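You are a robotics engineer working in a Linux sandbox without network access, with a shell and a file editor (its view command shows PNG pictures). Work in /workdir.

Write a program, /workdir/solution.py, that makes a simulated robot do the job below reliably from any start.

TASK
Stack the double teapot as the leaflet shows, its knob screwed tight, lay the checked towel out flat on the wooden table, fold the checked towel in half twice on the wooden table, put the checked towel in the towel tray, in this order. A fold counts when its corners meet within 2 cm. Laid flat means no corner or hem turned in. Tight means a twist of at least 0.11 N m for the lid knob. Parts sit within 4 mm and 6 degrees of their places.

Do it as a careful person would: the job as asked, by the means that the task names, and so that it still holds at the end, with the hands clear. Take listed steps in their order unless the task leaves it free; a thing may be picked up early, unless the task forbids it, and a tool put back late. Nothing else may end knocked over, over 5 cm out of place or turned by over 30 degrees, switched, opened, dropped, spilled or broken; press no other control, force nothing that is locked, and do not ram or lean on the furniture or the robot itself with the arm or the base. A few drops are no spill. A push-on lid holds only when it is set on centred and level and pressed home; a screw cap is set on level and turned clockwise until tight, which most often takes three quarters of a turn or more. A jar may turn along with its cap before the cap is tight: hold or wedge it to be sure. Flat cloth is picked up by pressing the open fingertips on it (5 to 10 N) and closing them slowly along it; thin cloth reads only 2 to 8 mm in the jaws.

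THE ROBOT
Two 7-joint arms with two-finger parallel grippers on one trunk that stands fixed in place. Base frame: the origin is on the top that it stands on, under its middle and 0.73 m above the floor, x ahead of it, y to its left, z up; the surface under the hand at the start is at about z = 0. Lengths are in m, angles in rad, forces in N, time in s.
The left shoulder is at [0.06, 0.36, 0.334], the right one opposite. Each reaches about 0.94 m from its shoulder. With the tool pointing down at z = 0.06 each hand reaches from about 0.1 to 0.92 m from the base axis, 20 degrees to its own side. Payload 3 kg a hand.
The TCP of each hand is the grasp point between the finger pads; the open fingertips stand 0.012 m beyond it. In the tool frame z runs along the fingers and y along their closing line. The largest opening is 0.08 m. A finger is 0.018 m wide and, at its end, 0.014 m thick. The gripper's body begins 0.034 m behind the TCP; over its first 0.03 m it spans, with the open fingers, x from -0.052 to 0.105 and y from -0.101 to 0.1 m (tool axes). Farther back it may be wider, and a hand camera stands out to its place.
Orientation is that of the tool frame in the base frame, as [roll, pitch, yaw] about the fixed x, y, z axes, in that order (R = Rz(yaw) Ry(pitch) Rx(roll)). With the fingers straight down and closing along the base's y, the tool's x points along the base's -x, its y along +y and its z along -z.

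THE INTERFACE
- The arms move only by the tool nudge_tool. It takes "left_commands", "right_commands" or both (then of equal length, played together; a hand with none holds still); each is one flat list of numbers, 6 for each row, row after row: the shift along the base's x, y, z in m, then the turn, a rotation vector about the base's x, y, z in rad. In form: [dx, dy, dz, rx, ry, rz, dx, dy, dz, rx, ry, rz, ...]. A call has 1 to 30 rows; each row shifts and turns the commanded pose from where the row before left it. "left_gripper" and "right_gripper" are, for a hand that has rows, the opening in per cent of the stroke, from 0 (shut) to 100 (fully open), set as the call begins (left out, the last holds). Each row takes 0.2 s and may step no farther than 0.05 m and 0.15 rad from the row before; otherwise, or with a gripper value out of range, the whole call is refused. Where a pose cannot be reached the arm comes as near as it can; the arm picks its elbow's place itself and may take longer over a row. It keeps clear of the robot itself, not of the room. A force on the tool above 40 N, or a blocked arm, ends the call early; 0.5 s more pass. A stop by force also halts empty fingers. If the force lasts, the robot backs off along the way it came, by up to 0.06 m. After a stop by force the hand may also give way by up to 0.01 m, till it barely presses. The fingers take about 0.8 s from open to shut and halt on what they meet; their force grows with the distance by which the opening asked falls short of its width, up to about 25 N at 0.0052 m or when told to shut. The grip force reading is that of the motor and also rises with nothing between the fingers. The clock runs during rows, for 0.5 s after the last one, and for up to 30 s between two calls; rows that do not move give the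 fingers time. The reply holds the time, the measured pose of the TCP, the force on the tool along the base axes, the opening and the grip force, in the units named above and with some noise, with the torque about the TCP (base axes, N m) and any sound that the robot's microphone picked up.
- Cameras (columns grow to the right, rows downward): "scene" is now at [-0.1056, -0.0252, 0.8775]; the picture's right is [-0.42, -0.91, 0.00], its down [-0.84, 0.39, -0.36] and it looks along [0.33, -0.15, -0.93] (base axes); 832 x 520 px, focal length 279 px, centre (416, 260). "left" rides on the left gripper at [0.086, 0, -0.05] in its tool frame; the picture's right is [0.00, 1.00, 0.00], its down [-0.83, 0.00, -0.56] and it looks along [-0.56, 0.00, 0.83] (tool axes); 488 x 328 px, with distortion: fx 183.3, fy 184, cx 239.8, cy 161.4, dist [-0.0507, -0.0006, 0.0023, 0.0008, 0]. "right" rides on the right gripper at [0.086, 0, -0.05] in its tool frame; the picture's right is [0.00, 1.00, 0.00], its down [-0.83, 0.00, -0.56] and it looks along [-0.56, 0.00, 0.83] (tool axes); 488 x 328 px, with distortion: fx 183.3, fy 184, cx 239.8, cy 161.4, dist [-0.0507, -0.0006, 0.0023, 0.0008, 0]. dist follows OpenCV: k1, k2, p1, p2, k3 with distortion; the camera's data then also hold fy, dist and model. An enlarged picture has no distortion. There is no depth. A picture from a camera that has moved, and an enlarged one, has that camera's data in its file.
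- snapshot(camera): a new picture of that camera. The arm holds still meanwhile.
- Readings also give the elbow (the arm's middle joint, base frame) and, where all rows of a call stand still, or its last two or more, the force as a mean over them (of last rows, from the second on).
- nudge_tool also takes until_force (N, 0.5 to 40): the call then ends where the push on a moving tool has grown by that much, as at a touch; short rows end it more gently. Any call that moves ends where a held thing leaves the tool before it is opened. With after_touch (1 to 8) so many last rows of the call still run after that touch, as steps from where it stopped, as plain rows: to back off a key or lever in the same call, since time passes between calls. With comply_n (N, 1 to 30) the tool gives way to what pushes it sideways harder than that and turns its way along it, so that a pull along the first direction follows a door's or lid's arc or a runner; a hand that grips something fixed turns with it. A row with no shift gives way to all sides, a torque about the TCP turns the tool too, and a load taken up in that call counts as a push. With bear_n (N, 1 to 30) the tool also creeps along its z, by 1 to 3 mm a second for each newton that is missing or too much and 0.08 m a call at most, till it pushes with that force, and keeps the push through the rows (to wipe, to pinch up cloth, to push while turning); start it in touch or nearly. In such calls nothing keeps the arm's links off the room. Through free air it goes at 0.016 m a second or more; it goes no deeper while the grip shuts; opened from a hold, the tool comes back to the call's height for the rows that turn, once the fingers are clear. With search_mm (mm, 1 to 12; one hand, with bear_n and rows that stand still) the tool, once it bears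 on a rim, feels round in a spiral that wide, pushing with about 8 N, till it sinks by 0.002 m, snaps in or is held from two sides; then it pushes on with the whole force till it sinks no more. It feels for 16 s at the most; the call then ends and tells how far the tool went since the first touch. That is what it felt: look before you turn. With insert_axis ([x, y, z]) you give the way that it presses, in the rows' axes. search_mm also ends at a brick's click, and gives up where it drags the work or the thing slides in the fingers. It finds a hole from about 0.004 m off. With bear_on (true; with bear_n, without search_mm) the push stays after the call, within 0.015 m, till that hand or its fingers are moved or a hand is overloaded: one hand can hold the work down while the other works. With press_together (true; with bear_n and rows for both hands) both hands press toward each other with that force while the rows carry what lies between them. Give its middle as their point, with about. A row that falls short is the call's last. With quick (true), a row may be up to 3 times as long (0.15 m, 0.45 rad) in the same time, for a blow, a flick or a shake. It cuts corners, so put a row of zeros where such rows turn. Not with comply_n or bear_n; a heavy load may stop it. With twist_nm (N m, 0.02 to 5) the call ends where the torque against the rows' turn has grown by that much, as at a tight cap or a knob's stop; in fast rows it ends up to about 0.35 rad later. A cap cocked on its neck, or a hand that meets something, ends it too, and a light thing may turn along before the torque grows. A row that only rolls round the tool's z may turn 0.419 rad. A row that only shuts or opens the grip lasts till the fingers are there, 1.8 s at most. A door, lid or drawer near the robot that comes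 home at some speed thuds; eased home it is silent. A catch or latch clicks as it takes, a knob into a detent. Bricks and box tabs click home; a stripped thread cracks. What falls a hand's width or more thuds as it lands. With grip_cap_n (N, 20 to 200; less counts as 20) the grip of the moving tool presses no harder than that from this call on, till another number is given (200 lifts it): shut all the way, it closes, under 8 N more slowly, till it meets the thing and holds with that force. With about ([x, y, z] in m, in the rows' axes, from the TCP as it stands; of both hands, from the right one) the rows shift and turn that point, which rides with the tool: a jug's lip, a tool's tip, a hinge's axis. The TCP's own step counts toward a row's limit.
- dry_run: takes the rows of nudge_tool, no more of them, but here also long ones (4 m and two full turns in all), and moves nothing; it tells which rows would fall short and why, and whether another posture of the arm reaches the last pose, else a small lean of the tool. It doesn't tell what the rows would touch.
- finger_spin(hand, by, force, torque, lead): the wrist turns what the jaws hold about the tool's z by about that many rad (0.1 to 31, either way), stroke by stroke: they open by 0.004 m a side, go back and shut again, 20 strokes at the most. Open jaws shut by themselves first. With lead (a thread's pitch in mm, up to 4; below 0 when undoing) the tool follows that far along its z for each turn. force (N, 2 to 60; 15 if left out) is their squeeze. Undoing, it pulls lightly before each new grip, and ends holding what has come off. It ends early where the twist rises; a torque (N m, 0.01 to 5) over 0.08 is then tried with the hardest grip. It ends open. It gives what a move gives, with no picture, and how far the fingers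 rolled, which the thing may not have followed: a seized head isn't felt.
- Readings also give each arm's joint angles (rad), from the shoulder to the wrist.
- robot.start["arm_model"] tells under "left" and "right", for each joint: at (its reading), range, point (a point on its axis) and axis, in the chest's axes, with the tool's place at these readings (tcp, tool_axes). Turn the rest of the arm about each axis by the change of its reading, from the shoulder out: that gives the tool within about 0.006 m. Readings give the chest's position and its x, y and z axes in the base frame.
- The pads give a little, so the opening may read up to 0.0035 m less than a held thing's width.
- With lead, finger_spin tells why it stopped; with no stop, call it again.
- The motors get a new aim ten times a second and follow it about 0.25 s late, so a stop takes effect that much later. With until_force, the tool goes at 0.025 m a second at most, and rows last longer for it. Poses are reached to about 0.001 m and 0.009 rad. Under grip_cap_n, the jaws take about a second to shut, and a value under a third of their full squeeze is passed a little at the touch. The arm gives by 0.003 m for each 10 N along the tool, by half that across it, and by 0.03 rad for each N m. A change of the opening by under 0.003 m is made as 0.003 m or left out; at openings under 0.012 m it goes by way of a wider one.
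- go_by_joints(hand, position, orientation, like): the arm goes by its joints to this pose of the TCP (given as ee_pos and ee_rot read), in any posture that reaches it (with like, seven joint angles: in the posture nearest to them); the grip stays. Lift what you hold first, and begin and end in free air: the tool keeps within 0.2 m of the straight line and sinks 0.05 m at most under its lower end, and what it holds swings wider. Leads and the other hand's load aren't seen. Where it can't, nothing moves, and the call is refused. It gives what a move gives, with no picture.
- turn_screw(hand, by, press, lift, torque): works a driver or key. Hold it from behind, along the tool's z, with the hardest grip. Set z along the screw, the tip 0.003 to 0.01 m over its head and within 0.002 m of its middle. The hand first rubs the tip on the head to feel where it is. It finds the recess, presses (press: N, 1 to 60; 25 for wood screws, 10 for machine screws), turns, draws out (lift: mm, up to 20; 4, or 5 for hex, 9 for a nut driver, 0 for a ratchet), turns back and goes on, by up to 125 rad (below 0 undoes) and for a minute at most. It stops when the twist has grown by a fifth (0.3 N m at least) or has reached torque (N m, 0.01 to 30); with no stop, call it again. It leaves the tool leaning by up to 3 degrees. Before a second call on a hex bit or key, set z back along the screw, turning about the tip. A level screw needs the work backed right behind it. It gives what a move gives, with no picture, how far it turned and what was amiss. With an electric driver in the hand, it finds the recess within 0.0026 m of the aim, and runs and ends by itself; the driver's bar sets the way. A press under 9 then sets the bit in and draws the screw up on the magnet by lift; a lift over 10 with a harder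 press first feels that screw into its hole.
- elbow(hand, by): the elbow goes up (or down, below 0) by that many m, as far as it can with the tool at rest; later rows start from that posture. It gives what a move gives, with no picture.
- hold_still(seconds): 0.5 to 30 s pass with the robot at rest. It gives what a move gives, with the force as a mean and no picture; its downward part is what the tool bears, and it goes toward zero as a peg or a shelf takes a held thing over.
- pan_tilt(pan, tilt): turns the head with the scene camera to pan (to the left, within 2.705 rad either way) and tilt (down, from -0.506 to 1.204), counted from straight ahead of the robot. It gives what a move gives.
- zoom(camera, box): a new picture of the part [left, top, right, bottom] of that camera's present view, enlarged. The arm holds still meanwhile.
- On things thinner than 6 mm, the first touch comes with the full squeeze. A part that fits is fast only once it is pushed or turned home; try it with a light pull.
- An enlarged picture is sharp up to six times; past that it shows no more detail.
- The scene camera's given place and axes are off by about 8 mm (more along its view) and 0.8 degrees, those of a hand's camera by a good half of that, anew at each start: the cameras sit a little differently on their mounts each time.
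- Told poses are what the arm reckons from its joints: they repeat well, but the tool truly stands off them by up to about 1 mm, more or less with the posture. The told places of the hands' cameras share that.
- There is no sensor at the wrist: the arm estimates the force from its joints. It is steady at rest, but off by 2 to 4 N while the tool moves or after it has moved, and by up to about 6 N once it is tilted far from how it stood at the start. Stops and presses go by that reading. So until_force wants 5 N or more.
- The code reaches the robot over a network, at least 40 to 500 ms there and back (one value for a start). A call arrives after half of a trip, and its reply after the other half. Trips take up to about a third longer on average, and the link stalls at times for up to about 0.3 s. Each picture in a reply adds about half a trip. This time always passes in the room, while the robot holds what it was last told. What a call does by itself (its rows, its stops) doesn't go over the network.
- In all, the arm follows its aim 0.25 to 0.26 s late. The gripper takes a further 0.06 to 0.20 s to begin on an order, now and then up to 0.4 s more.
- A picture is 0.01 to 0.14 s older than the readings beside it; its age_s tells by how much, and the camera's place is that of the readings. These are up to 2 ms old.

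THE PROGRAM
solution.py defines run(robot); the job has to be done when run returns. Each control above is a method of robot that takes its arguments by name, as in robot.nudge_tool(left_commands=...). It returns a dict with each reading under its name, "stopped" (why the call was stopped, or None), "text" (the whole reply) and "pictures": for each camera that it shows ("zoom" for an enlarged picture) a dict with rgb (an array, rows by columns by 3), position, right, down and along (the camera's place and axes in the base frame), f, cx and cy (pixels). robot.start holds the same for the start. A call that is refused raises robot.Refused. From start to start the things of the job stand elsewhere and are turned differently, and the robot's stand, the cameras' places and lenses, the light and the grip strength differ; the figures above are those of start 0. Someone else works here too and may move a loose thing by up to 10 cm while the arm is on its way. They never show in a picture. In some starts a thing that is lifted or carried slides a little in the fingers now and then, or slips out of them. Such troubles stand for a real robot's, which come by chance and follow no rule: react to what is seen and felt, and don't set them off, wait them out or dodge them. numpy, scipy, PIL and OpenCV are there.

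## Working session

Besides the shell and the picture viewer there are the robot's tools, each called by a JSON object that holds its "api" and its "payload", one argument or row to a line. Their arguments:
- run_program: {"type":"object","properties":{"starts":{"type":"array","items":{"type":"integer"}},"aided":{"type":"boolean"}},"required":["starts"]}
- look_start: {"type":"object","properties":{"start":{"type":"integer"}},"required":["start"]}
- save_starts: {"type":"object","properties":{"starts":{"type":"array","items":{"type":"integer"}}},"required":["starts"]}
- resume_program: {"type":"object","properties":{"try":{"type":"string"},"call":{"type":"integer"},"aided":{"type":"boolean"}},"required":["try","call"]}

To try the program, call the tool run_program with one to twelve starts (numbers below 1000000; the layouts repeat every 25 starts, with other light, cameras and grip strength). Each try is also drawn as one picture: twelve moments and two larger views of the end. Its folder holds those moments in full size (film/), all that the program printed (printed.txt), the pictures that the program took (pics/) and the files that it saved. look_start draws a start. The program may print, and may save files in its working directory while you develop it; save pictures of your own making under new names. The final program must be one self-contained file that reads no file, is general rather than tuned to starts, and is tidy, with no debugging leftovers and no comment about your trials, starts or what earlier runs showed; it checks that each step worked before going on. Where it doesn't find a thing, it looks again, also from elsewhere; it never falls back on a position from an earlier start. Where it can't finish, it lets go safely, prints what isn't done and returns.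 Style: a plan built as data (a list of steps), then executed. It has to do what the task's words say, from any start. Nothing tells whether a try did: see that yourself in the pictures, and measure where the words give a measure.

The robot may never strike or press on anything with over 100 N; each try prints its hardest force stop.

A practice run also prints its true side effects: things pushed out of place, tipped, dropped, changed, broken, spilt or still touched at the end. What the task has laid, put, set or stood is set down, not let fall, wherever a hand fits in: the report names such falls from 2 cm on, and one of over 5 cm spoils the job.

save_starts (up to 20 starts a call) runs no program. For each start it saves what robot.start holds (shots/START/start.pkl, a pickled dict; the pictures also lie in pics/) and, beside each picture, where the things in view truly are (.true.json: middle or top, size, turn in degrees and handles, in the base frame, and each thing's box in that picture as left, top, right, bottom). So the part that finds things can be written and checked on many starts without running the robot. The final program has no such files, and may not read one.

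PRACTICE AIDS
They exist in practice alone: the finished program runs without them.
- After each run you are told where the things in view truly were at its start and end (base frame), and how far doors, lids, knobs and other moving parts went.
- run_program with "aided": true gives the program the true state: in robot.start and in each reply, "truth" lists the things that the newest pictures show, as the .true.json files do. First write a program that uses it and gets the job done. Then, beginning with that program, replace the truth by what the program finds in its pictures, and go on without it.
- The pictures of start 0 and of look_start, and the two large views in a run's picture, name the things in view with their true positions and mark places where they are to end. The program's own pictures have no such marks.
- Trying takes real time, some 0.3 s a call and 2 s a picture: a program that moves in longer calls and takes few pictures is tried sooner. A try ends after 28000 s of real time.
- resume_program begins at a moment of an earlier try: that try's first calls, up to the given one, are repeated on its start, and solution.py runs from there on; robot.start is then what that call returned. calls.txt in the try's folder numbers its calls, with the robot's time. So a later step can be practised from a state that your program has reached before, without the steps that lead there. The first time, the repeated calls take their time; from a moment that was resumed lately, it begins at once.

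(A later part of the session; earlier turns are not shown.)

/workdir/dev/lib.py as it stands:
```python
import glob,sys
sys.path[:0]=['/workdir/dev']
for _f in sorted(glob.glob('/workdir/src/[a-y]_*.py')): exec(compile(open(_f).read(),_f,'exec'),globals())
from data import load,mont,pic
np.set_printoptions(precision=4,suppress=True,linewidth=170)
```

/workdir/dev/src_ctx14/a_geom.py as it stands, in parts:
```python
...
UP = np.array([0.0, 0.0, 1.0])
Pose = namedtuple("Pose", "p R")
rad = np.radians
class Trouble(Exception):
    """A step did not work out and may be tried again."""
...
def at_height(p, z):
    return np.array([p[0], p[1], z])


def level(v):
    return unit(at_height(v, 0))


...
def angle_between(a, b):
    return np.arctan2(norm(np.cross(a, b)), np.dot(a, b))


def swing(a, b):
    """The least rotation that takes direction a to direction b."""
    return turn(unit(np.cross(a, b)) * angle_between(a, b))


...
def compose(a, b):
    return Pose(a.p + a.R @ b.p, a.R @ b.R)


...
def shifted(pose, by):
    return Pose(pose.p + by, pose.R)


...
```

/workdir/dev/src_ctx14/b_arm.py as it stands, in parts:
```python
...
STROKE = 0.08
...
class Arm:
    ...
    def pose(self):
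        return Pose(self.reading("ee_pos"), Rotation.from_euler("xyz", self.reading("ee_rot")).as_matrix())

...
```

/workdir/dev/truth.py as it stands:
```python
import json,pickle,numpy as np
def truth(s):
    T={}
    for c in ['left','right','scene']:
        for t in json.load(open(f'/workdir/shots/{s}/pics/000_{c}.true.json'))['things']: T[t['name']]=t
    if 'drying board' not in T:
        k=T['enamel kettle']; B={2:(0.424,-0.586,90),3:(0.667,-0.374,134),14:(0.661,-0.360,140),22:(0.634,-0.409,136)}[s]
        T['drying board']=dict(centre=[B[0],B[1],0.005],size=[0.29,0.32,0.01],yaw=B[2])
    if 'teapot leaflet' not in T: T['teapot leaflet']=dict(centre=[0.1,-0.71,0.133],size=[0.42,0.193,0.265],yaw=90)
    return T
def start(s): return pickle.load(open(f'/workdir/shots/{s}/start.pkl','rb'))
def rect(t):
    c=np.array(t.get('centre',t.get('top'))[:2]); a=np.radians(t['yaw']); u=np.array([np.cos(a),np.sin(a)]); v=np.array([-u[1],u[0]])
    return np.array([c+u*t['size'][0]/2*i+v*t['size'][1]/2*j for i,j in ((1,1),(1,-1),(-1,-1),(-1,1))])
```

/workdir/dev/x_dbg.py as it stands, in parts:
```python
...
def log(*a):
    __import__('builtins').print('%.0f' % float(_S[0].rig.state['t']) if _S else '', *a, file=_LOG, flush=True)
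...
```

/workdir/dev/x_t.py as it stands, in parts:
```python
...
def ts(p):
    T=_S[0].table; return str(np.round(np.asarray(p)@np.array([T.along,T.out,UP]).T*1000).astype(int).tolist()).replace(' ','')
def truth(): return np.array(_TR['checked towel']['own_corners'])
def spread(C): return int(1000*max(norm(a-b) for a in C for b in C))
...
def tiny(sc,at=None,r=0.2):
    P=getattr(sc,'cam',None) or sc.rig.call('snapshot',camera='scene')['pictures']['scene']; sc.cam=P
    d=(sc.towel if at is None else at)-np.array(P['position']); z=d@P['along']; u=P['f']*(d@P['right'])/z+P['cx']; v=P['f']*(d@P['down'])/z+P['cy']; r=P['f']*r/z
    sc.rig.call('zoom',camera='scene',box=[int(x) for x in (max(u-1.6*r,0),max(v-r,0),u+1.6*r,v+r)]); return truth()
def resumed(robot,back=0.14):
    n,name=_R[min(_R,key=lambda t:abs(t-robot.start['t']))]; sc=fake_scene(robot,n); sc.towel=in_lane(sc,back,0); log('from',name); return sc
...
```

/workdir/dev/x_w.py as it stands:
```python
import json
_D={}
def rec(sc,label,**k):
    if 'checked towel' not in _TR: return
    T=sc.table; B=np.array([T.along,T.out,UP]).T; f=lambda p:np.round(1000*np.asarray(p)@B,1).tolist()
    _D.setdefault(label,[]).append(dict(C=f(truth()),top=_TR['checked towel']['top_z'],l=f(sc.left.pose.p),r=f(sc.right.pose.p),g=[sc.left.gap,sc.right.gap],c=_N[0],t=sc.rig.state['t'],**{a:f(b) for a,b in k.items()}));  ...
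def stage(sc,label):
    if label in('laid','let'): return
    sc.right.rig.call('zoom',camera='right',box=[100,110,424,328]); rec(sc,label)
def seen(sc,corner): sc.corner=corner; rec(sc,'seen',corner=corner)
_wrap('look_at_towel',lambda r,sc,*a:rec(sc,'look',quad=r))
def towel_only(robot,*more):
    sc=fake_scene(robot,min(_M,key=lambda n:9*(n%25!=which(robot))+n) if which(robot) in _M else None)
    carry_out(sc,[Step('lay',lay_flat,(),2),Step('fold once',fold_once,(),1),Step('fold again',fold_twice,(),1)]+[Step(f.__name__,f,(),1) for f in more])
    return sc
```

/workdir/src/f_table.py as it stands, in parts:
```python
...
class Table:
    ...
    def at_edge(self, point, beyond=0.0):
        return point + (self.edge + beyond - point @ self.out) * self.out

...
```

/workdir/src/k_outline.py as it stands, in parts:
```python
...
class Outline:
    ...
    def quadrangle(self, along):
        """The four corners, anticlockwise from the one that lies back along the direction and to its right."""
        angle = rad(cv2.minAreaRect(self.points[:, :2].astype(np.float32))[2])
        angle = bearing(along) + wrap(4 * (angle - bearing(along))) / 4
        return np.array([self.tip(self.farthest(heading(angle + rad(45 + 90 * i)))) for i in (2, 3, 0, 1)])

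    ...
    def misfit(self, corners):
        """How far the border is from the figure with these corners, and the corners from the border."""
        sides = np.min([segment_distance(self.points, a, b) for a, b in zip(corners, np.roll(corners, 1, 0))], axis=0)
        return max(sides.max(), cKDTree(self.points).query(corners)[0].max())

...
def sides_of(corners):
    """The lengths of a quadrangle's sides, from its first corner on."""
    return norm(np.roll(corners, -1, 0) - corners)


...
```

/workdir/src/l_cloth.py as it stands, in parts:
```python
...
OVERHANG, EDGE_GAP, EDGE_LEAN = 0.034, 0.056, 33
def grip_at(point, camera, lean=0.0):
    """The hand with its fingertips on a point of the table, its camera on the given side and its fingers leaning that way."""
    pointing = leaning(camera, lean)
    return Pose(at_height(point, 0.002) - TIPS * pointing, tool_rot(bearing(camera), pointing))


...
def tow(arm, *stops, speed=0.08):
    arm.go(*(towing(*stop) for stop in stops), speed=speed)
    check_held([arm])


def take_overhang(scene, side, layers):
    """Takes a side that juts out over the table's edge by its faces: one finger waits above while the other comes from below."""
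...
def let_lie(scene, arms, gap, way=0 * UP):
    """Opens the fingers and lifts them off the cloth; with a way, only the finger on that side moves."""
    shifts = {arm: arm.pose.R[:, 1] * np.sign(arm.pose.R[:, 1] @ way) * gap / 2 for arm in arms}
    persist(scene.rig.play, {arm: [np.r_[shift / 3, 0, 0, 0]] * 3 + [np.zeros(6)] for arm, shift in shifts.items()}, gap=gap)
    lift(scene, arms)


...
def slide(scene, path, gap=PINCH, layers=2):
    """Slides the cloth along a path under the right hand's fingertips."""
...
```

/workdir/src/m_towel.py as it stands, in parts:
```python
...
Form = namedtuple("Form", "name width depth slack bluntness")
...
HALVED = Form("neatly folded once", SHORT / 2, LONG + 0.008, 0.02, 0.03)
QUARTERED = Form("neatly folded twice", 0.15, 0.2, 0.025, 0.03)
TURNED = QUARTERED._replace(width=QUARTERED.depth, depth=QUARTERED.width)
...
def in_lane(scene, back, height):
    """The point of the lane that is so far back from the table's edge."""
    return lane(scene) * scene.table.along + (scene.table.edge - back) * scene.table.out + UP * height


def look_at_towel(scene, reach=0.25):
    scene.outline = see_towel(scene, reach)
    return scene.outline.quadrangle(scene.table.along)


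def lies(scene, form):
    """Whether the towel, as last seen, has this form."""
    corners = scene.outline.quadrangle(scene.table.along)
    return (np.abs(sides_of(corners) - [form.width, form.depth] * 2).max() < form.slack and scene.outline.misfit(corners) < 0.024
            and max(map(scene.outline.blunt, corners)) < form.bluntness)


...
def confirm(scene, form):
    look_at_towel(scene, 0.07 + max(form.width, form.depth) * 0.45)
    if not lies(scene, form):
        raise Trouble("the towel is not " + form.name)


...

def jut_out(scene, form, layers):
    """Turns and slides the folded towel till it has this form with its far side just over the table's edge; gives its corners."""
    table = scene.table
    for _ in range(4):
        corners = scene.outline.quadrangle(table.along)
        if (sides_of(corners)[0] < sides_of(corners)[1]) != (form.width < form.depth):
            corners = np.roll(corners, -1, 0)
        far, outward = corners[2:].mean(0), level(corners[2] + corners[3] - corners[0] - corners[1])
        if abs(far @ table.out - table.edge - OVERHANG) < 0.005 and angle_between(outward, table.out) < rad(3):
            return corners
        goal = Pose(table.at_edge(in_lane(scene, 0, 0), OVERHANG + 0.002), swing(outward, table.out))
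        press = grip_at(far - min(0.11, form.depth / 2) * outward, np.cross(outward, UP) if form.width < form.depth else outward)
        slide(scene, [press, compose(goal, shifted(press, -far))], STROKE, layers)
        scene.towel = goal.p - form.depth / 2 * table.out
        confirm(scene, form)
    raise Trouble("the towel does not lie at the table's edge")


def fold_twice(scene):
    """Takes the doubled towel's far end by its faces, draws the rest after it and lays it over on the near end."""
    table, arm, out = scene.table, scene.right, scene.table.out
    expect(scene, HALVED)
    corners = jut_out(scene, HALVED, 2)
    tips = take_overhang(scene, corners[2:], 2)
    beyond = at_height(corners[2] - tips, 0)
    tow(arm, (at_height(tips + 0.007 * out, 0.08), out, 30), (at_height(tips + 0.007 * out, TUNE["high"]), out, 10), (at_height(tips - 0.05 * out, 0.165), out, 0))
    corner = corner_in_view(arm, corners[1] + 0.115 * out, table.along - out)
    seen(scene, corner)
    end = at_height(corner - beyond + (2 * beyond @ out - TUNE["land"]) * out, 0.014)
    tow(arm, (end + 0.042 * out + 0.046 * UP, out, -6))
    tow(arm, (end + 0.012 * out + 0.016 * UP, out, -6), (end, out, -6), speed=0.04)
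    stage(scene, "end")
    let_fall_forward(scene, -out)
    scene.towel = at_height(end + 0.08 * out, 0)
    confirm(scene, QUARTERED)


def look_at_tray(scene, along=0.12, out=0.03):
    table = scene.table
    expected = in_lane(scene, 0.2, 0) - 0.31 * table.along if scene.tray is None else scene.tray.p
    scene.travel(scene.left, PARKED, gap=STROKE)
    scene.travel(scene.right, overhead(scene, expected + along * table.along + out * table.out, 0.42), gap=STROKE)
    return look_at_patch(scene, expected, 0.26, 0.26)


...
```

```bash
cd /workdir && cat src/a_geom.py src/b_arm.py src/g_scene.py | grep -v '^$' ; cat dev/x_t.py | cut -c1-260
```

```text
import contextlib
import itertools
from collections import namedtuple
import cv2
import numpy as np
from scipy.ndimage import gaussian_filter1d, minimum_filter1d
from scipy.optimize import least_squares
from scipy.spatial import cKDTree
from scipy.spatial.transform import Rotation
# ---------------------------------------------------------------- geometry
UP = np.array([0.0, 0.0, 1.0])
Pose = namedtuple("Pose", "p R")
rad = np.radians
class Trouble(Exception):
    """A step did not work out and may be tried again."""
class Undone(Trouble):
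    """What an earlier step achieved no longer holds."""
def norm(v):
    return np.linalg.norm(v, axis=-1)
def unit(v):
    v = np.asarray(v, float)
    return v / np.maximum(norm(v), 1e-12)[..., None]
def wrap(angle):
    return (angle + np.pi) % (2 * np.pi) - np.pi
def heading(angle):
    angle = np.asarray(angle, float)
    return np.stack([np.cos(angle), np.sin(angle), 0 * angle], -1)
def bearing(v):
    return np.arctan2(v[..., 1], v[..., 0])
def at_height(p, z):
    return np.array([p[0], p[1], z])
def level(v):
    return unit(at_height(v, 0))
def leaning(direction, angle):
    return np.sin(angle) * direction - np.cos(angle) * UP
def turn(rotvec):
    return Rotation.from_rotvec(rotvec).as_matrix()
def turned(angle):
    return turn(UP * angle)
def rotvec(R):
    return Rotation.from_matrix(R).as_rotvec()
def angle_between(a, b):
    return np.arctan2(norm(np.cross(a, b)), np.dot(a, b))
def swing(a, b):
    """The least rotation that takes direction a to direction b."""
    return turn(unit(np.cross(a, b)) * angle_between(a, b))
def tool_rot(yaw, pointing=-UP):
    """Tool axes with the camera side toward yaw, leaned so that the fingers point as given."""
    c, s = np.cos(yaw), np.sin(yaw)
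    return swing(-UP, pointing) @ np.array([[c, s, 0], [s, -c, 0], [0, 0, -1.0]])
def tool_yaw(R):
    return bearing(swing(R[:, 2], -UP) @ R[:, 0])
def compose(a, b):
    return Pose(a.p + a.R @ b.p, a.R @ b.R)
def inverse(a):
    return Pose(-a.R.T @ a.p, a.R.T)
def shifted(pose, by):
    return Pose(pose.p + by, pose.R)
def about(pose, pivot, R):
    """The pose turned about a point, with both the point and the turn given in its own frame."""
    return compose(pose, Pose(pivot - R @ pivot, R))
def carry(pose, points):
    return pose.p + np.asarray(points) @ pose.R.T
# ---------------------------------------------------------------- arms
UPPER_ARM, FOREARM, WRIST_BACK, WRIST_SIDE = 0.3266, 0.3928, 0.207, 0.088
STROKE = 0.08
class Rig:
    """The robot with its latest readings."""
    def __init__(self, robot):
        self.robot = robot
        self.state = dict(robot.start)
        self.left, self.right = Arm(self, "left", rad(135)), Arm(self, "right", rad(225))
    def call(self, control, **arguments):
        reply = getattr(self.robot, control)(**arguments)
        self.state.update(reply)
        return reply
    def play(self, rows, gap=None, **options):
        """Plays rows, given by arm. Tells whether a stop that was asked for ended them."""
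        count = len(next(iter(rows.values())))
        for part in np.array_split(np.arange(count), (count + 29) // 30):
            arguments = dict(options)
            for arm, own in rows.items():
                arguments[arm.name + "_commands"] = np.asarray(own, float)[part].ravel().tolist()
                if gap is not None:
                    arguments[arm.name + "_gripper"] = float(np.clip(100 * gap / STROKE, 0, 100))
            stopped = self.call("nudge_tool", **arguments)["stopped"]
            if stopped and ("as was asked" in stopped or "by the amount" in stopped):
                return True
            if stopped:
                raise Trouble(stopped)
        return False
    def follow(self, paths, speed=0.22, **options):
        """Moves arms together through their poses, easing in and out at each."""
        rows = {arm: [] for arm in paths}
        last = {arm: arm.pose for arm in paths}
        for goals in zip(*paths.values()):
            legs = {arm: arm.leg(last[arm], goal) for arm, goal in zip(paths, goals)}
            for arm, own in paced(legs, speed).items():
                rows[arm] += own
            last = dict(zip(paths, goals))
        self.play(rows, **options)
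        for arm, goal in last.items():
            if norm(arm.pose.p - goal.p) > 0.015:
                raise Trouble("the %s arm falls short" % arm.name)
    def allows(self, paths):
        """Asks the robot whether its arms could go through these poses."""
        rows = {arm.name + "_commands": np.ravel([row_between(a, b) for a, b in zip([arm.pose] + poses, poses)]).tolist()
                for arm, poses in paths.items()}
        return not any("fall short" in key for key in self.robot.dry_run(**rows))
def row_between(a, b):
    return np.r_[b.p - a.p, rotvec(b.R @ a.R.T)]
def paced(legs, speed):
    """Rows for legs (functions from 0..1 to poses) that start and end slowly."""
    effort = 0.0
    for leg in legs.values():
        poses = [leg(u) for u in np.linspace(0, 1, 9)]
        steps = np.array([row_between(a, b) for a, b in zip(poses, poses[1:])])
        effort = max(effort, 8 * norm(steps[:, :3]).max() / (0.2 * speed), 8 * norm(steps[:, 3:]).max() / 0.14)
    for count in itertools.count(1):
        shares = np.minimum(0.5 * np.minimum(np.arange(1, count + 1), np.arange(count, 0, -1)), 1.0)
        if shares.sum() >= effort:
            break
    marks = np.r_[0, np.cumsum(shares) / shares.sum()]
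    poses = {arm: [leg(u) for u in marks] for arm, leg in legs.items()}
    return {arm: [row_between(a, b) for a, b in zip(own, own[1:])] for arm, own in poses.items()}
class Arm:
    def __init__(self, rig, name, middle_yaw):
        self.rig, self.name, self.middle_yaw = rig, name, middle_yaw
        self.shoulder = np.array(rig.state["chest position"]) + rig.state["arm_model"][name]["point"][0]
        self.mount, self.wood, self.load = np.zeros(6), None, None
    def reading(self, key):
        return np.array(self.rig.state[self.name + "_" + key], float)
    @property
    def pose(self):
        return Pose(self.reading("ee_pos"), Rotation.from_euler("xyz", self.reading("ee_rot")).as_matrix())
    @property
    def gap(self):
        return float(self.reading("finger_gap"))
    def azimuth(self, p):
        return bearing(p - self.shoulder)
    def radius(self, p):
        return norm((p - self.shoulder)[:2])
    def roll(self, pose):
        """How far the last joint stands from the middle of its range."""
        return wrap(tool_yaw(pose.R) - self.azimuth(pose.p) - self.middle_yaw)
    def joints(self, pose):
        """Elbow and wrist for a pose, and how far the wrist is from the shoulder."""
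        outward = unit(np.cross(pose.R[:, 2], heading(self.azimuth(pose.p) - np.pi / 2))) * -1
        wrist = pose.p - WRIST_BACK * pose.R[:, 2] - WRIST_SIDE * outward
        span, along = norm(wrist - self.shoulder), unit(wrist - self.shoulder)
        run = min((UPPER_ARM ** 2 - FOREARM ** 2 + span ** 2) / (2 * span), UPPER_ARM)
        rise = np.sqrt(max(UPPER_ARM ** 2 - run ** 2, 0))
        return self.shoulder + run * along + rise * unit(UP - along[2] * along), wrist, span
    def strain(self, pose):
        """1 where the arm would be stretched too far, -1 where it would be cramped or its elbow swing far back, else 0."""
        elbow, _, span = self.joints(pose)
        return int(span > 0.712) - int(span < 0.215 or (elbow - self.shoulder) @ heading(self.azimuth(pose.p)) < -0.165)
    def reaches(self, pose):
        return not self.strain(pose) and abs(self.roll(pose)) < rad(152)
    def leg(self, a, b):
        """The way between two poses: straight if short, else round the shoulder."""
        start, sweep = self.azimuth(a.p), wrap(self.azimuth(b.p) - self.azimuth(a.p))
        yaw, spin = tool_yaw(a.R), sweep + self.roll(b) - self.roll(a)
        near = min(self.radius(a.p), self.radius(b.p))
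        curved = self.radius((a.p + b.p) / 2) < min(near, 0.36) - 0.01
        def pose_at(u):
            p = a.p + u * (b.p - a.p)
            if curved:
                reach = self.radius(a.p) + u * (self.radius(b.p) - self.radius(a.p))
                p = at_height(self.shoulder + reach * heading(start + u * sweep), p[2])
            return Pose(p, tool_rot(yaw + u * spin, unit((1 - u) * a.R[:, 2] + u * b.R[:, 2])))
        return pose_at
    def go(self, *poses, **options):
        return self.rig.follow({self: poses}, **options)
    def nudge(self, by, count=1, spin=0.0, rest=0, **options):
        rows = [np.r_[np.asarray(by) / count, UP * spin / count]] * count + [np.zeros(6)] * rest
        return self.rig.play({self: rows}, **options)
    def set_gap(self, gap):
        self.nudge(0 * UP, gap=gap)
        return self.gap
# ---------------------------------------------------------------- what stands where, and ways round it
def box_distance(points, low, high):
    beyond = np.maximum(low - points, points - high)
    return norm(np.maximum(beyond, 0)) + np.minimum(beyond.max(-1), 0)
def segment_distance(points, a, b):
    share = np.clip((points - a) @ (b - a) / ((b - a) @ (b - a) + 1e-12), 0, 1)
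    return norm(points - a - share[:, None] * (b - a))
def within_reach(arm, pose):
    """The pose, drawn toward the shoulder or pushed from it till the arm reaches it."""
    step = -0.008 * arm.strain(pose) * heading(arm.azimuth(pose.p))
    for _ in range(40):
        if not arm.strain(pose):
            break
        pose = shifted(pose, step)
    return pose
class Scene:
    """The robot and all that it knows of the table."""
    def __init__(self, robot):
        self.rig = Rig(robot)
        self.left, self.right = self.arms = self.rig.left, self.rig.right
        self.table = self.board = self.leaflet = self.tray = self.towel = self.outline = None
        self.things, self.stacked = {}, [KETTLE]
    def obstacles(self, things=None, without=()):
        """Points on all that stands on the table."""
        things = self.things if things is None else things
        solids = [(pose, kind.solid) for kind, pose in things.items() if kind not in without]
        solids += [(self.leaflet, LEAFLET_SOLID), (self.tray, TRAY_RIM)]
        return np.vstack([-UP] + [carry(pose, points) for pose, points in solids if pose is not None])
    def off_board(self, points):
        """How far points are outside the board's outline."""
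        if self.board is None:
            return np.ones(points.shape[:-1])
        return box_distance(carry(inverse(self.board), points)[..., :2], -BOARD_HALF, BOARD_HALF)
    def headroom(self, tool, gap):
        """How far the fingers, and the rest of the hand, are above table and board."""
        corners = carry(tool, np.array([box(*corner) for corner in hand_boxes(gap)]))
        heights = (corners[..., 2] - BOARD_TOP * (self.off_board(corners) < 0.003)).min(1)
        return heights[:4].min(), heights[4:].min()
    def room(self, arm, tool, gap, points):
        """The least distance from the hand and the arm to the points."""
        elbow, wrist, _ = arm.joints(tool)
        knuckle = tool.p - WRIST_BACK * tool.R[:, 2]
        links = min(segment_distance(points, a, b).min() - radius
                    for a, b, radius in ((knuckle, wrist, 0.065), (wrist, elbow, 0.07), (elbow, arm.shoulder, 0.08)))
        local = carry(inverse(tool), points[norm(points - tool.p) < 0.25])
        hand = box_distance(local[:, None], *hand_boxes(gap).transpose(1, 0, 2)).min(initial=0.1)
        return min(links, hand, wrist[2] - 0.08, self.headroom(tool, gap)[1])
    def travel(self, arm, goal, **options):
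        """Moves the arm to the goal by the lowest way that is clear, also for what it holds."""
        points, gap = self.obstacles(), max(arm.gap, options.get("gap", 0))
        tree, ways = cKDTree(points), []
        def room(tool):
            held = 1.0 if arm.load is None else tree.query(carry(compose(tool, arm.load.pose), arm.load.kind.solid))[0].min()
            return min(held, self.room(arm, tool, gap, points))
        start = arm.pose
        ends = [(end.p, 0.7 * room(end) - 0.001) for end in (start, goal)]
        for height in (0, 0.12, 0.17, 0.22, 0.27, 0.32, 0.38):
            stops = [within_reach(arm, Pose(at_height(end.p, height), end.R)) for end in (start, goal) if height > end.p[2] + 0.01] + [goal]
            poses = [arm.leg(a, b)(u) for a, b in zip([start] + stops, stops)
                     for u in np.linspace(0, 1, 3 + int(norm(b.p - a.p) / 0.02 + abs(arm.roll(b) - arm.roll(a)) / 0.2))]
            slack = min(room(pose) - min([0.02] + [least + 0.15 * norm(pose.p - p) for p, least in ends]) for pose in poses)
            ways.append((slack, stops))
            if slack >= 0:
                break
        slack, stops = best(ways)[0]
        if slack < -0.012:
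            raise Trouble("no clear way for the %s arm" % arm.name)
        arm.go(*stops, **options)
# ---- towel harness
_L={0: [0.5923, 0.0338, 0.3231], 1: [0.6083, -0.0785, 0.3212], 2: [0.4851, -0.0084, 0.3271], 3: [0.6003, -0.0188, 0.306], 4: [0.6047, 0.0371, 0.3303], 5: [0.4834, -0.0389, 0.3798], 6: [0.6394, 0.0254, 0.3905], 7: [0.5347, 0.0123, 0.3251], 8: [0.5367, -0.0232, 
def which(robot): return min(_L,key=lambda s:np.linalg.norm(np.array(_L[s])-robot.start['left_ee_pos']))
def ts(p):
    T=_S[0].table; return str(np.round(np.asarray(p)@np.array([T.along,T.out,UP]).T*1000).astype(int).tolist()).replace(' ','')
def truth(): return np.array(_TR['checked towel']['own_corners'])
def spread(C): return int(1000*max(norm(a-b) for a in C for b in C))
def _look(r,sc,*a):
    m='%.4f %s mis %.0f c%d'%(sc.outline.area,np.round(1000*sides_of(r)).astype(int),1000*sc.outline.misfit(r),_N[0])
    if 'checked towel' in _TR:
        C=truth(); A=sc.outline.area
        if A>0.09: m+=' open %s top %s z %s'%(_TR['checked towel']['lies_open'],_TR['checked towel']['top_z'],(1000*C[[0,3],2]).astype(int))
        elif norm(C[0]-C[3])<0.08 and norm(C[0]-C[1])>0.3: m+=' F1 %s %s e%.0f'%(ts(C[0]-C[3]),ts(C[1]-C[2]),1000*sc.table.edge)
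        elif spread(C)<250: m+=' F2 %d %s z%.0f'%(spread(C),ts(C-C[2]*[1,1,0]),1000*_TR['checked towel']['top_z'])
    if sc.outline.area>0.075 or 'F' in m or sc.outline.area<0.05: log('  see',m)
_wrap('look_at_towel',_look)
_wrap('pinch',lambda r,sc,g,*a:log('  pinch',*['%s %.1f %s'%(a.name[0],1000*a.gap,a.noted) for a in g]))
def note(g):
    for a in g: a.noted='(F%.0f z%.1f)'%(a.reading('wrist_force')[2],1000*(a.pose.p[2]-g[a].p[2]))
_wrap('slide',lambda r,sc,p,*a:log('  slide',ts(p[-1].p-p[0].p)))
def peek(a): a.rig.call('zoom',camera=a.name,box=[120,110,360,271])
def quick_survey(sc):
    PARTS.clear(); survey(sc); T=sc.table
    if 0: log('edge err %.0f facing %.1f'%(1000*(T.edge-np.array(_TR['wooden table']['top'])@T.out-0.395),np.degrees(T.facing)+90-_TR['wooden table']['yaw']),'tray',sc.tray is not None and ts(sc.tray.p-at_height(_TR['towel tray'].get('top',_TR['towel tray'].ge
    sc.right.go(within_reach(sc.right,Pose(at_height(sc.right.pose.p,0.3),sc.right.pose.R))); sc.things=finished_stack(sc)
def fake_scene(robot,n=None):
    """scene from the truth of start n (< 25); calibrates the camera unless an earlier run did"""
    n=which(robot) if n is None else n; w=_W[n%25]; sc=Scene(robot); sc.n=n; P=lambda k,z=0,a=0:Pose(at_height(w[k],z),turned(rad(w[k][2]+a)))
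    tb=sc.table=Table.__new__(Table); f=rad(w['table'][2]-90); tb.facing=f; tb.out,tb.along=heading(f),heading(f-np.pi/2); tb.edge=P('table').p@tb.out+0.395
    sc.board=P('board',0,-90); l=P('leaflet',0,-90); sc.leaflet=shifted(l,l.R@[0.0965,0,0]); sc.tray=P('tray'); k=P('kettle',BOARD_TOP); sc.things[KETTLE]=shifted(k,0.0017*k.R[:,0])
    if n in _M: sc.right.mount,sc.right.wood=np.array(_M[n][0]),np.array(_M[n][1])
    else:
        sc.travel(sc.left,PARKED,gap=STROKE); sc.travel(sc.right,overhead(sc,in_lane(sc,0.25,0)),gap=STROKE); look(sc.right); calibrate(sc)
        __import__('json').dump([sc.right.mount.tolist(),sc.right.wood.tolist()],open('mount.json','w'))
        sc.right.go(within_reach(sc.right,Pose(at_height(sc.right.pose.p,0.3),sc.right.pose.R)))
    for kind in HANDLING: sc.things[kind]=seat_of(kind,sc.things)
    sc.towel=in_lane(sc,0.2,0); return sc
def tiny(sc,at=None,r=0.2):
    P=getattr(sc,'cam',None) or sc.rig.call('snapshot',camera='scene')['pictures']['scene']; sc.cam=P
    d=(sc.towel if at is None else at)-np.array(P['position']); z=d@P['along']; u=P['f']*(d@P['right'])/z+P['cx']; v=P['f']*(d@P['down'])/z+P['cy']; r=P['f']*r/z
    sc.rig.call('zoom',camera='scene',box=[int(x) for x in (max(u-1.6*r,0),max(v-r,0),u+1.6*r,v+r)]); return truth()
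def resumed(robot,back=0.14):
    n,name=_R[min(_R,key=lambda t:abs(t-robot.start['t']))]; sc=fake_scene(robot,n); sc.towel=in_lane(sc,back,0); log('from',name); return sc
def state(sc,label,arm=None):
    C=tiny(sc,r=0.16); o=getattr(sc,'origin',None)
    if o is None: o=sc.origin=C[0]*[1,1,0]
    log('  ',label,spread(C),ts(C-o)); return C
def packet(robot,n):
    sc=fake_scene(robot,n); sc.towel=in_lane(sc,0.14,0); return sc
def shove(sc,arm,start,way,steps,gap,cam=None,label='push',z=0.0005):
    cam=way if cam is None else cam
    grip=max((grip_at(start,cam*s) for s in (1,-1)),key=lambda g:-abs(arm.roll(g)))
    sc.travel(arm,shifted(grip,UP*0.03),gap=gap); press_on(arm,grip,0); arm.nudge(UP*z,1)
    for d in steps:
        persist(arm.go,shifted(arm.pose,way*d),speed=0.03); state(sc,label)
    peek(arm)
    arm.go(shifted(arm.pose,-way*0.008),within_reach(arm,shifted(arm.pose,UP*0.05-way*0.008)),speed=0.1)
def rel(sc,label,o=None):
    C=tiny(sc,r=0.2); log('  ',label,ts(C-(sc.right.pose.p*[1,1,0] if o is None else o))); return C
def seen(sc,corner):
    sc.corner=corner
    if 'checked towel' in _TR: C=truth(); log('  corner',ts(C[2:]-corner),'held',ts(C[:2]-sc.right.pose.p))
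def stage(sc,label):
    if label not in STAGES: return
    sc.right.rig.call('zoom',camera='right',box=[0,30,488,358-30]) if label in('held','up','down','free') else peek(sc.right)
    if 'checked towel' in _TR: C=truth(); o=getattr(sc,'corner',C[2]*[1,1,0]); log('  ',label,spread(C),ts(C-o),'tcp',ts(min(sc.arms,key=lambda a:norm(a.pose.p-o)).pose.p-o))
def probe(sc,label):
    if not getattr(sc,'probing',0): return
    sc.right.rig.call('zoom',camera='right',box=[60,70,420,312]); C=truth()
    log('  ',label,ts(C-sc.base),'F%.0f z%.1f'%(sc.right.reading('wrist_force')[2],1000*(sc.right.pose.p[2]-TIPS)))
STAGES=('held',)
```

```bash
cd /workdir && cat mx | cut -c1-300 && cat > dev/x_e.py <<'E'
def stage(sc,label):
    C=tiny(sc,at=sc.right.pose.p*[1,1,0],r=0.17); log(label,spread(C),ts(C-C[2]*[1,1,0]),'c2',ts(C[2]),'tcp',ts(sc.right.pose.p),_TR['checked towel']['top_z'],'g%.1f c%d'%(1000*sc.right.gap,_N[0]))
def run(robot):
    sc=resumed(robot,0.15); arm,out=sc.right,sc.table.out
    look_at_towel(sc,0.16); log(ts(sc.tray.p))
    tips=take_overhang(sc,jut_out(sc,QUARTERED,4)[2:],4)
    tow(arm,(at_height(tips+0.007*out,0.08),out,30),(at_height(tips-0.03*out,0.22),out,10)); stage(sc,'up')
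    way=sc.tray.R[:,1]*np.sign(sc.tray.R[:,1]@out); end=at_height(sc.tray.p+0.075*way,0.022)
    tow(arm,(at_height(end-0.19*way,0.22),way,10)); stage(sc,'over')
    tow(arm,(at_height(end-0.19*way,0.185),way,20),(at_height(end-0.15*way,0.14),way,20),speed=0.05); stage(sc,'touch')
    tow(arm,(end-0.035*way+0.027*UP,way,20),(end-0.02*way,way,20),(end,way,20),speed=0.05); stage(sc,'in')
    let_lie(sc,[arm],0.04); stage(sc,'put')
    look_at_tray(sc); C=truth(); log('free',spread(C),ts(C-C[2]*[1,1,0]))
E
./mx dev/x_w.py
```

```text
#!/bin/bash
cd /workdir; python dev/gen.py; ./mk dev/x_dbg.py dev/x_state.py dev/x_t.py "$@" dev/x_e.py
```

{"api": "resume_program", "payload": {
  "try": "124_start5",
  "call": 91,
  "aided": true
}}

```text
start 5: the program crashed; ended at 229 s after 30 calls; force stops 0; side effects: none; picture: runs/128_start5/film.png
truly, at the start (base frame, m): enamel kettle middle [0.559, -0.315, 0.06], turned 45.0 degrees; enamel teapot middle [0.733, -0.476, 0.045], turned 49.0 degrees; tea strainer middle [0.85, -0.352, 0.032], turned -153.0 degrees; teapot lid middle [0.762, -0.23, 0.026], turned 89.0 degrees; knob collar middle [0.516, -0.124, 0.004], turned 52.0 degrees; lid knob middle [0.677, -0.117, 0.01], turned -78.0 degrees; checked towel middle [0.387, -0.03, 0.01], its own corners [[0.573, -0.005, 0.001], [0.36, 0.169, 0.001], [0.385, -0.038, 0.012], [0.399, -0.235, 0.002]], 60% lying open; wooden table top [0.265, -0.251, 0.0], turned 135.0 degrees; towel tray top [0.156, 0.129, 0.004], turned 133.0 degrees; teapot leaflet middle [0.49, -0.661, 0.133], turned 138.0 degrees; drying board middle [0.622, -0.339, 0.005], turned 135.0 degrees
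truly, at the end (base frame, m): enamel kettle middle [0.559, -0.315, 0.06], turned 45.0 degrees; enamel teapot middle [0.733, -0.476, 0.045], turned 49.0 degrees; tea strainer middle [0.85, -0.352, 0.032], turned -153.0 degrees; teapot lid middle [0.762, -0.23, 0.026], turned 89.0 degrees; knob collar middle [0.516, -0.124, 0.004], turned 52.0 degrees; lid knob middle [0.677, -0.117, 0.01], turned -78.0 degrees; checked towel middle [0.487, 0.023, 0.001], its own corners [[0.471, -0.084, 0.009], [0.464, -0.086, 0.001], [0.468, -0.1, 0.001], [0.477, -0.088, 0.009]], 26% lying open; wooden table top [0.265, -0.251, 0.0], turned 135.0 degrees; towel tray top [0.156, 0.129, 0.004], turned 133.0 degrees
Traceback (most recent call last):
  File "solution.py", line 2139, in run
    tips=take_overhang(sc,jut_out(sc,QUARTERED,4)[2:],4)
                          ~~~~~~~^^^^^^^^^^^^^^^^
  File "solution.py", line 1824, in jut_out
    confirm(scene, form)
    ~~~~~~~^^^^^^^^^^^^^
  File "solution.py", line 1706, in confirm
    raise Trouble("the towel is not " + form.name)
<run_path>.Trouble: the towel is not neatly folded twice
```

```bash
cd /workdir && head -8 runs/128_start5/printed.txt | cut -c1-200; dev/last 4 1 128
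```

```text
Traceback (most recent call last):
  File "solution.py", line 2139, in run
    tips=take_overhang(sc,jut_out(sc,QUARTERED,4)[2:],4)
                          ~~~~~~~^^^^^^^^^^^^^^^^
```

View /workdir/pics/m0.png

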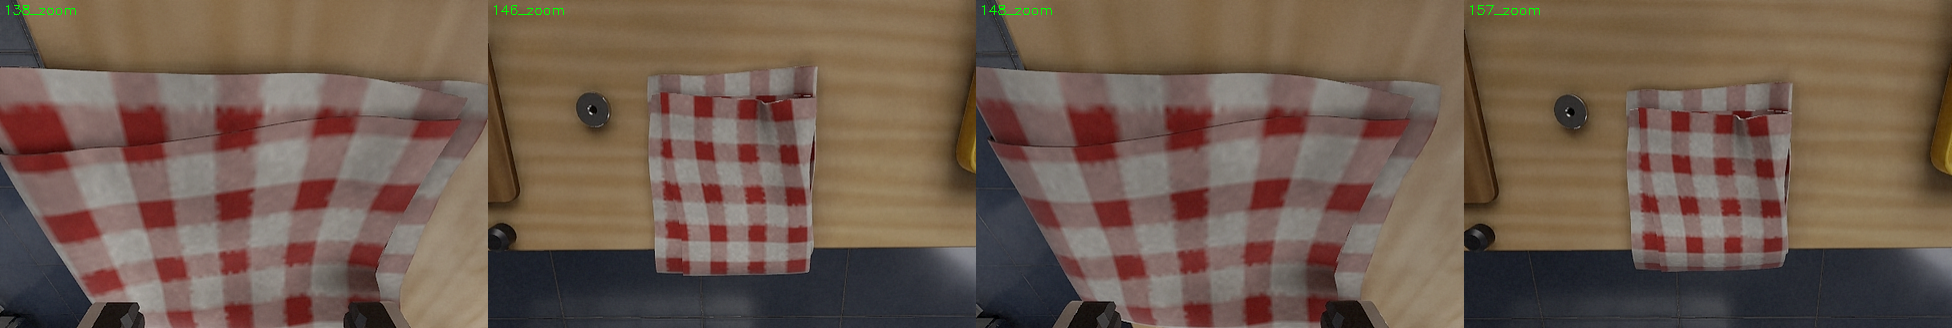

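```bash
cd /workdir && cat sm | cut -c1-250; cat dev/x_dbg.py | cut -c1-220 | head -30; python - <<'E'
import re
p='src/m_towel.py'; s=open(p).read()
a=s.index('def jut_out'); b=s.index('def fold_twice')
s=s[:a]+'''def jut_out(scene, form, layers):
    """Slides the folded towel till its far side, which then droops, is just over the table's edge; gives its corners."""
    table = scene.table
    for _ in range(4):
        corners = scene.outline.quadrangle(table.along)
        outward = level(corners[2] + corners[3] - corners[0] - corners[1])
        far = corners[:2].mean(0) + form.depth * outward
        if abs(far @ table.out - table.edge - OVERHANG) < 0.006 and angle_between(outward, table.out) < rad(4):
            return corners
        goal = Pose(table.at_edge(in_lane(scene, 0, 0), OVERHANG + 0.002), swing(outward, table.out))
        press = grip_at(far - 0.11 * outward, np.cross(outward, UP))
        slide(scene, [press, compose(goal, shifted(press, -far))], STROKE, layers)
        scene.towel = goal.p - form.depth / 2 * table.out
        confirm(scene, form)
    raise Trouble("the towel does not lie at the table's edge")


'''+s[b:]
s=s.replace('''    return (np.abs(sides_of(corners) - [form.width, form.depth] * 2).max() < form.slack and scene.outline.misfit(corners) < 0.024
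            and max(map(scene.outline.blunt, corners)) < form.bluntness)''','''    droop = 0.015 * (corners[2:] @ scene.table.out > scene.table.edge + 0.01).all()
    errors = np.abs(sides_of(corners) - [form.width, form.depth - droop] * 2) - [0, droop] * 2
    return errors.max() < form.slack and scene.outline.misfit(corners) < 0.024 and max(map(scene.outline.blunt, corners)) < form.bluntness''')
s=s.replace('QUARTERED = Form("neatly folded twice", 0.15, 0.2,','QUARTERED = Form("neatly folded twice", 0.15, 0.195,')
open(p,'w').write(s)
E
./mx dev/x_w.py
```

```text
#!/bin/bash
# sm RUN [width]: compact logs
/workdir/lg $1 ${2:-140} | grep -v "spike" | sed 's/ (F[-0-9]* z[-0-9.]*)//g; s/ the towel out flat//; s/the towel //g; s/ open \([0-9.]*\) top / o\1 t/; s/  */ /g; s/ok the c[0-9]* that.*tight c/STACK c/; s/ok things.* screw c/STACK c/;s/TROUBLE/!!/


# ---- development tracing
import time as _time, traceback as _tb
np.set_printoptions(precision=4, suppress=True, linewidth=170)
VERBOSE = 0
def print(*a): pass
_JL = open('joints.txt','w'); _LOG = open('log.txt', 'w'); _S = []; _TR = {}
_NAMES = dict(kettle='enamel kettle', teapot='enamel teapot', strainer='tea strainer', lid='teapot lid', knob='lid knob', collar='knob collar')
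def log(*a):
    __import__('builtins').print('%.0f' % float(_S[0].rig.state['t']) if _S else '', *a, file=_LOG, flush=True)
def _mm(v): return '(' + ' '.join('%.1f' % (1000 * x) for x in v) + ')'
def _err(kind, pose):
    t = _TR.get(_NAMES[kind.name])
    if not t: return ''
    d = carry(pose, kind.centre) - t['centre']
    if kind.limbs: d += heading(rad(t['yaw'])) * (0.003 if kind is TEAPOT else 0.0017)
    return 'err' + _mm(d) + ' tilt %.0f/%s' % (np.degrees(tilt_of(pose)), t['tilt'])
_Scene_init = Scene.__init__
def _init(self, robot):
    if 'arm_model' not in robot.start:
        robot.start['arm_model'] = {'left': {'point': [[0.06, 0.36, 0]]}, 'right': {'point': [[0.06, -0.36, 0]]}}; robot.start['chest position'] = [0, 0, 0.334]
    _Scene_init(self, robot); _S.append(self)
Scene.__init__ = _init
_call = Rig.call; _N = [0, 0]
def _traced_call(self, control, **kw):
    r = _call(self, control, **kw); _N[0] += 1; _N[1] += control == 'zoom'
    if 'right_joint angles' in r: __import__('builtins').print(_N[0],*np.round(np.r_[r['left_joint angles'],r['right_joint angles'],r['left_ee_pos'],r['right_ee_pos'],r['left_elbow'],r['right_elbow'],r['left_finger_gap']
    for t in r.get('truth') or []: _TR[t['name']] = t
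    extra = [x for x in r['text'].split('\n') if 'heard' in x or 'short' in x or 'reach' in x]
```

{"api": "resume_program", "payload": {
  "try": "124_start5",
  "call": 91,
  "aided": true
}}

```text
start 5: the program crashed; ended at 231 s after 34 calls; force stops 0; side effects: check towel is still touched; picture: runs/129_start5/film.png
truly, at the start (base frame, m): enamel kettle middle [0.559, -0.315, 0.06], turned 45.0 degrees; enamel teapot middle [0.733, -0.476, 0.045], turned 49.0 degrees; tea strainer middle [0.85, -0.352, 0.032], turned -153.0 degrees; teapot lid middle [0.762, -0.23, 0.026], turned 89.0 degrees; knob collar middle [0.516, -0.124, 0.004], turned 52.0 degrees; lid knob middle [0.677, -0.117, 0.01], turned -78.0 degrees; checked towel middle [0.387, -0.03, 0.01], its own corners [[0.573, -0.005, 0.001], [0.36, 0.169, 0.001], [0.385, -0.038, 0.012], [0.399, -0.235, 0.002]], 60% lying open; wooden table top [0.265, -0.251, 0.0], turned 135.0 degrees; towel tray top [0.156, 0.129, 0.004], turned 133.0 degrees; teapot leaflet middle [0.49, -0.661, 0.133], turned 138.0 degrees; drying board middle [0.622, -0.339, 0.005], turned 135.0 degrees
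truly, at the end (base frame, m): enamel kettle middle [0.559, -0.315, 0.06], turned 45.0 degrees; enamel teapot middle [0.733, -0.476, 0.045], turned 49.0 degrees; tea strainer middle [0.85, -0.352, 0.032], turned -153.0 degrees; teapot lid middle [0.762, -0.23, 0.026], turned 89.0 degrees; knob collar middle [0.516, -0.124, 0.004], turned 52.0 degrees; lid knob middle [0.677, -0.117, 0.01], turned -78.0 degrees; checked towel middle [0.484, 0.021, 0.001], its own corners [[0.468, -0.086, 0.008], [0.461, -0.088, 0.001], [0.466, -0.102, 0.001], [0.474, -0.09, 0.008]], 26% lying open; wooden table top [0.265, -0.251, 0.0], turned 135.0 degrees; towel tray top [0.156, 0.129, 0.004], turned 133.0 degrees; towel tray middle [0.156, 0.129, 0.015], turned 133.0 degrees; drying board middle [0.622, -0.339, 0.005], turned 135.0 degrees
Traceback (most recent call last):
  File "solution.py", line 2139, in run
    tips=take_overhang(sc,jut_out(sc,QUARTERED,4)[2:],4)
  File "solution.py", line 1555, in take_overhang
    check_held([arm])
    ~~~~~~~~~~^^^^^^^
  File "solution.py", line 1568, in check_held
    raise Trouble("the towel is not between the fingers")
<run_path>.Trouble: the towel is not between the fingers
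```

```bash
cd /workdir && ./sm 129 200; sed -n '/class Table/,/^def /p' src/f_table.py | grep -n -A22 'def at_edge\|def measure_edge'; dev/last 4 1 129
```

```text
5: from 124:5:91; see .0320 [147 199 168 208] mis 8 c3 F2 17 [[-11,11,7],[-13,6,1],[0,0,1],[-4,13,8]] z28; [19,202,0]; slide [-2,99,0]; see .0303 [146 187 158 202] mis 6 c12 F2 17 [[-11,12,8],[-13,6,1],[0,0,1],[-3,14,8]] z27; slide [0,11,0]; see .0276 [145 177 158 181] mis 5 c21 F2 17 [[-10,13,8],[-13,6,1],[0,0,1],[-3,14,8]] z28; at edge 4 17 [[-10,13,8],[-13,6,1],[0,0,1],[-3,14,8]] c2 [402,257,1] tcp [331,447,4] 0.028 g56.0 c27; 
17:    def at_edge(self, point, beyond=0.0):
18-        return point + (self.edge + beyond - point @ self.out) * self.out
19-
20:    def measure_edge(self, view, point):
21-        """Measures the edge more finely to either side of the point, if the view shows it there."""
22-        steps, found = np.arange(-0.025, 0.025, 0.0005), []
23-        for side in (-1, 1):
24-            points = self.at_edge(point) + side * np.arange(0.11, 0.19, 0.005)[:, None, None] * self.along + steps[:, None] * self.out
25-            wood = view.paint("wood", points)
26-            clear = view.sees(points).all(1) & wood[:, :5].all(1) & ~wood[:, -5:].any(1)
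27-            if clear.sum() > 3:
28-                found.append(np.median(steps[wood[clear].sum(1)]))
29-        self.edge += np.mean(found or 0)
30-
31-    def spots(self, middle, reach, every=1):
32-        points = GRID[::every, ::every][grown(self.top, 2)[::every, ::every]]
33-        return points[norm((points - middle)[:, :2]) < reach]
34-
35-
36-def find_tray(views):
```

View /workdir/pics/m0.png

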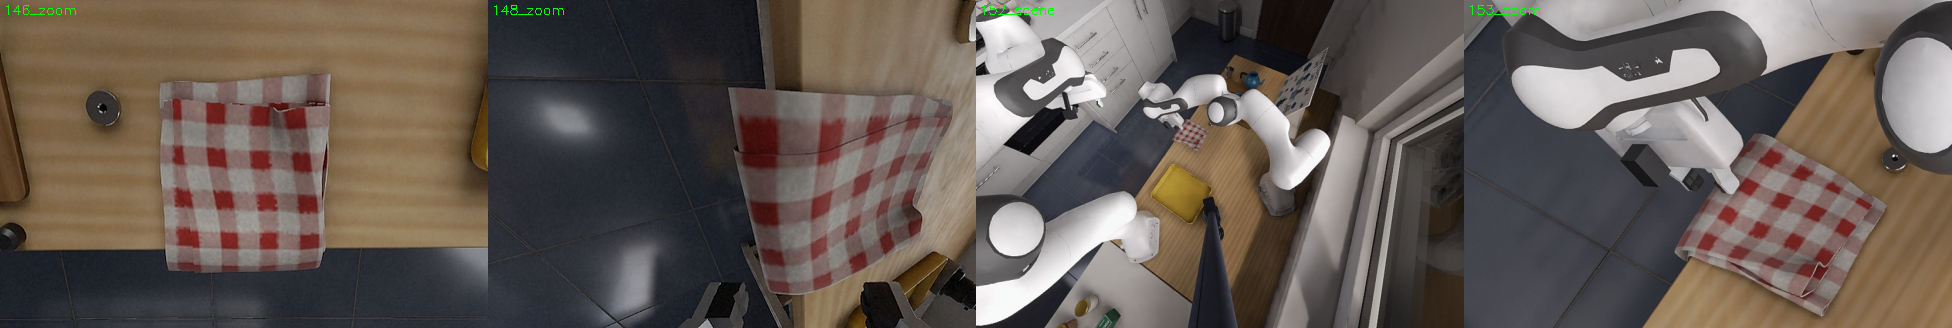

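```bash
cd /workdir && cat dev/t_corner.py | cut -c1-200 | head -20; cat runs/127_start5/mount.json; ls runs/*start5/mount.json; cat dev/gen.py | cut -c1-260; sed -n '/def calibrate/,/^def /p' src/*.py
```

```text
from lib import *
import json,glob
def picture(run,st,call):
    d='/workdir/runs/%s_start%d'%(run,st); zs=[int(l.split()[0]) for l in open(d+'/calls.txt') if l.split()[-1]=='zoom']; P=sorted(glob.glob(d+'/pics/*_zoom.png'))[-len(zs):]
    f=P[zs.index(call)]; j=json.load(open(f[:-3]+'json')); j['rgb']=cv2.imread(f)[...,::-1].copy(); return j
if __name__=='__main__':
    M={int(f.split('start')[1].split('/')[0]):json.load(open(f)) for f in glob.glob('/workdir/runs/*/mount.json')}
    from truth import truth
    for st in (1,4,5,6,8,11,12,13):
        f=rad(truth(st)['wooden table']['yaw']-90); out,along=heading(f),heading(f-np.pi/2)
        for d in json.load(open('/workdir/runs/095_start%d/data.json'%st))['look']:
            C=np.array(d['C'])/1000@np.array([along,out,UP])
            if norm(C[0]-C[1])<0.3: continue
            o=Outline(View(picture('095',st,d['c']),np.array(M[st][0]),np.array(M[st][1])),C.mean(0),0.35); r=[]
            for c in C:
                i=norm(o.points-c).argmin(); legs=[o.points[(i+side*np.arange(14,40))%len(o.points)] for side in (1,-1)]
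                (a,u),(b,v)=[(l.mean(0),unit(l[13:].mean(0)-l[:13].mean(0))) for l in legs]; t=a+u*np.cross(b-a,v)[2]/np.cross(u,v)[2]
                r.append('%d/%d'%(1000*norm(o.points-t).min(),1000*norm((t-c)[:2])))
            print(st,d['c'],*r,int(1000*norm(C[0]-C[3])),d['top'],end=' | ')
        print()
[[0.0006619760334324274, -0.0013014350318640996, 0.012111520405268274, 0.001497810705143861, -0.0019764542214078793, 0.005757130649218772], [0.27332305908203125, -0.4509439468383789]]runs/059_start5/mount.json
runs/127_start5/mount.json
"""writes dev/x_state.py: true layouts and the mounts measured in earlier runs"""
import glob,json,re,sys,os; sys.path.insert(0,'/workdir/dev')
from truth import truth,start
W={}
for n in range(25):
    T=truth(n); t=T['towel tray']; k=T['enamel kettle']; b=T['drying board']; l=T['teapot leaflet']; w=T['wooden table']
    W[n]=dict(table=w['top'][:2]+[w['yaw']],tray=t.get('top',t.get('centre'))[:2]+[t['yaw']],kettle=k['centre'][:2]+[k['yaw']],board=b['centre'][:2]+[b['yaw']],leaflet=l['centre'][:2]+[l['yaw']])
M={}
for f in sorted(glob.glob('/workdir/runs/*/mount.json')):
  if int(f.split('/')[3][:3])>=91: M[int(re.search(r'start(\d+)',f)[1])]=json.load(open(f))
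open('/workdir/dev/x_state.py','w').write('\n_W=%r\n_M=%r\n'%(W,M))
R={}
for l in open('/workdir/dev/points.txt'):
    for a in l.split():
        run,st,c=a.split(':'); t=[float(x.split()[1]) for x in open('/workdir/runs/%s_start%s/calls.txt'%(run,st)) if x.split()[0]==c][0]; R[t]=(int(st),a)
open('/workdir/dev/x_state.py','a').write('_R=%r\n'%R)
def calibrate(scene):
    """Measures the kettle's place and the error of the camera's mount from views of the kettle's rim."""
    arm, kettle, rim = scene.right, scene.things[KETTLE], KETTLE.edges[:2]
    views, poses = [], []
    for yaw, height, x, y in RIM_VIEWS:
        R = tool_rot(arm.azimuth(kettle.p) + rad(yaw))
        scene.travel(arm, within_reach(arm, Pose(at_height(kettle.p, height) + R @ [x, y, 0], R)))
        views.append(look(arm, ball(kettle.p + UP * KETTLE.height, 0.062)))
        poses.append(fit(KETTLE, [shifted(kettle, UP * z) for z in (-0.008, 0, 0.008)], views[-1:], 0.016, 0.003, LEVEL)[1])

    def errors(x, found, size):
        pose = shifted(kettle, np.r_[x[6:], 0])
        return np.concatenate([robust_misfit(pose, view.remount(x[:6]), f, size) for view, f in zip(views, found)] + [x[:3] / 0.004, x[3:6] / 0.008])

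    x = np.r_[arm.mount, 0, 0]
    for size in (3.0, 0.8, 0.6):
        found = [matches(rim, pose, view, 0.0008) for pose, view in zip(poses, views)]
        x = least_squares(errors, x, args=(found, size), x_scale=0.001).x
        errors(x, found, size)
        poses = [shifted(kettle, np.r_[x[6:], 0])] * len(views)
    if min(quality(rim, poses[0], [view]) for view in views) < 0.45:
        raise Trouble("the views of the kettle do not agree")
    arm.mount, scene.things[KETTLE] = x[:6], poses[0]


def survey(scene):
```

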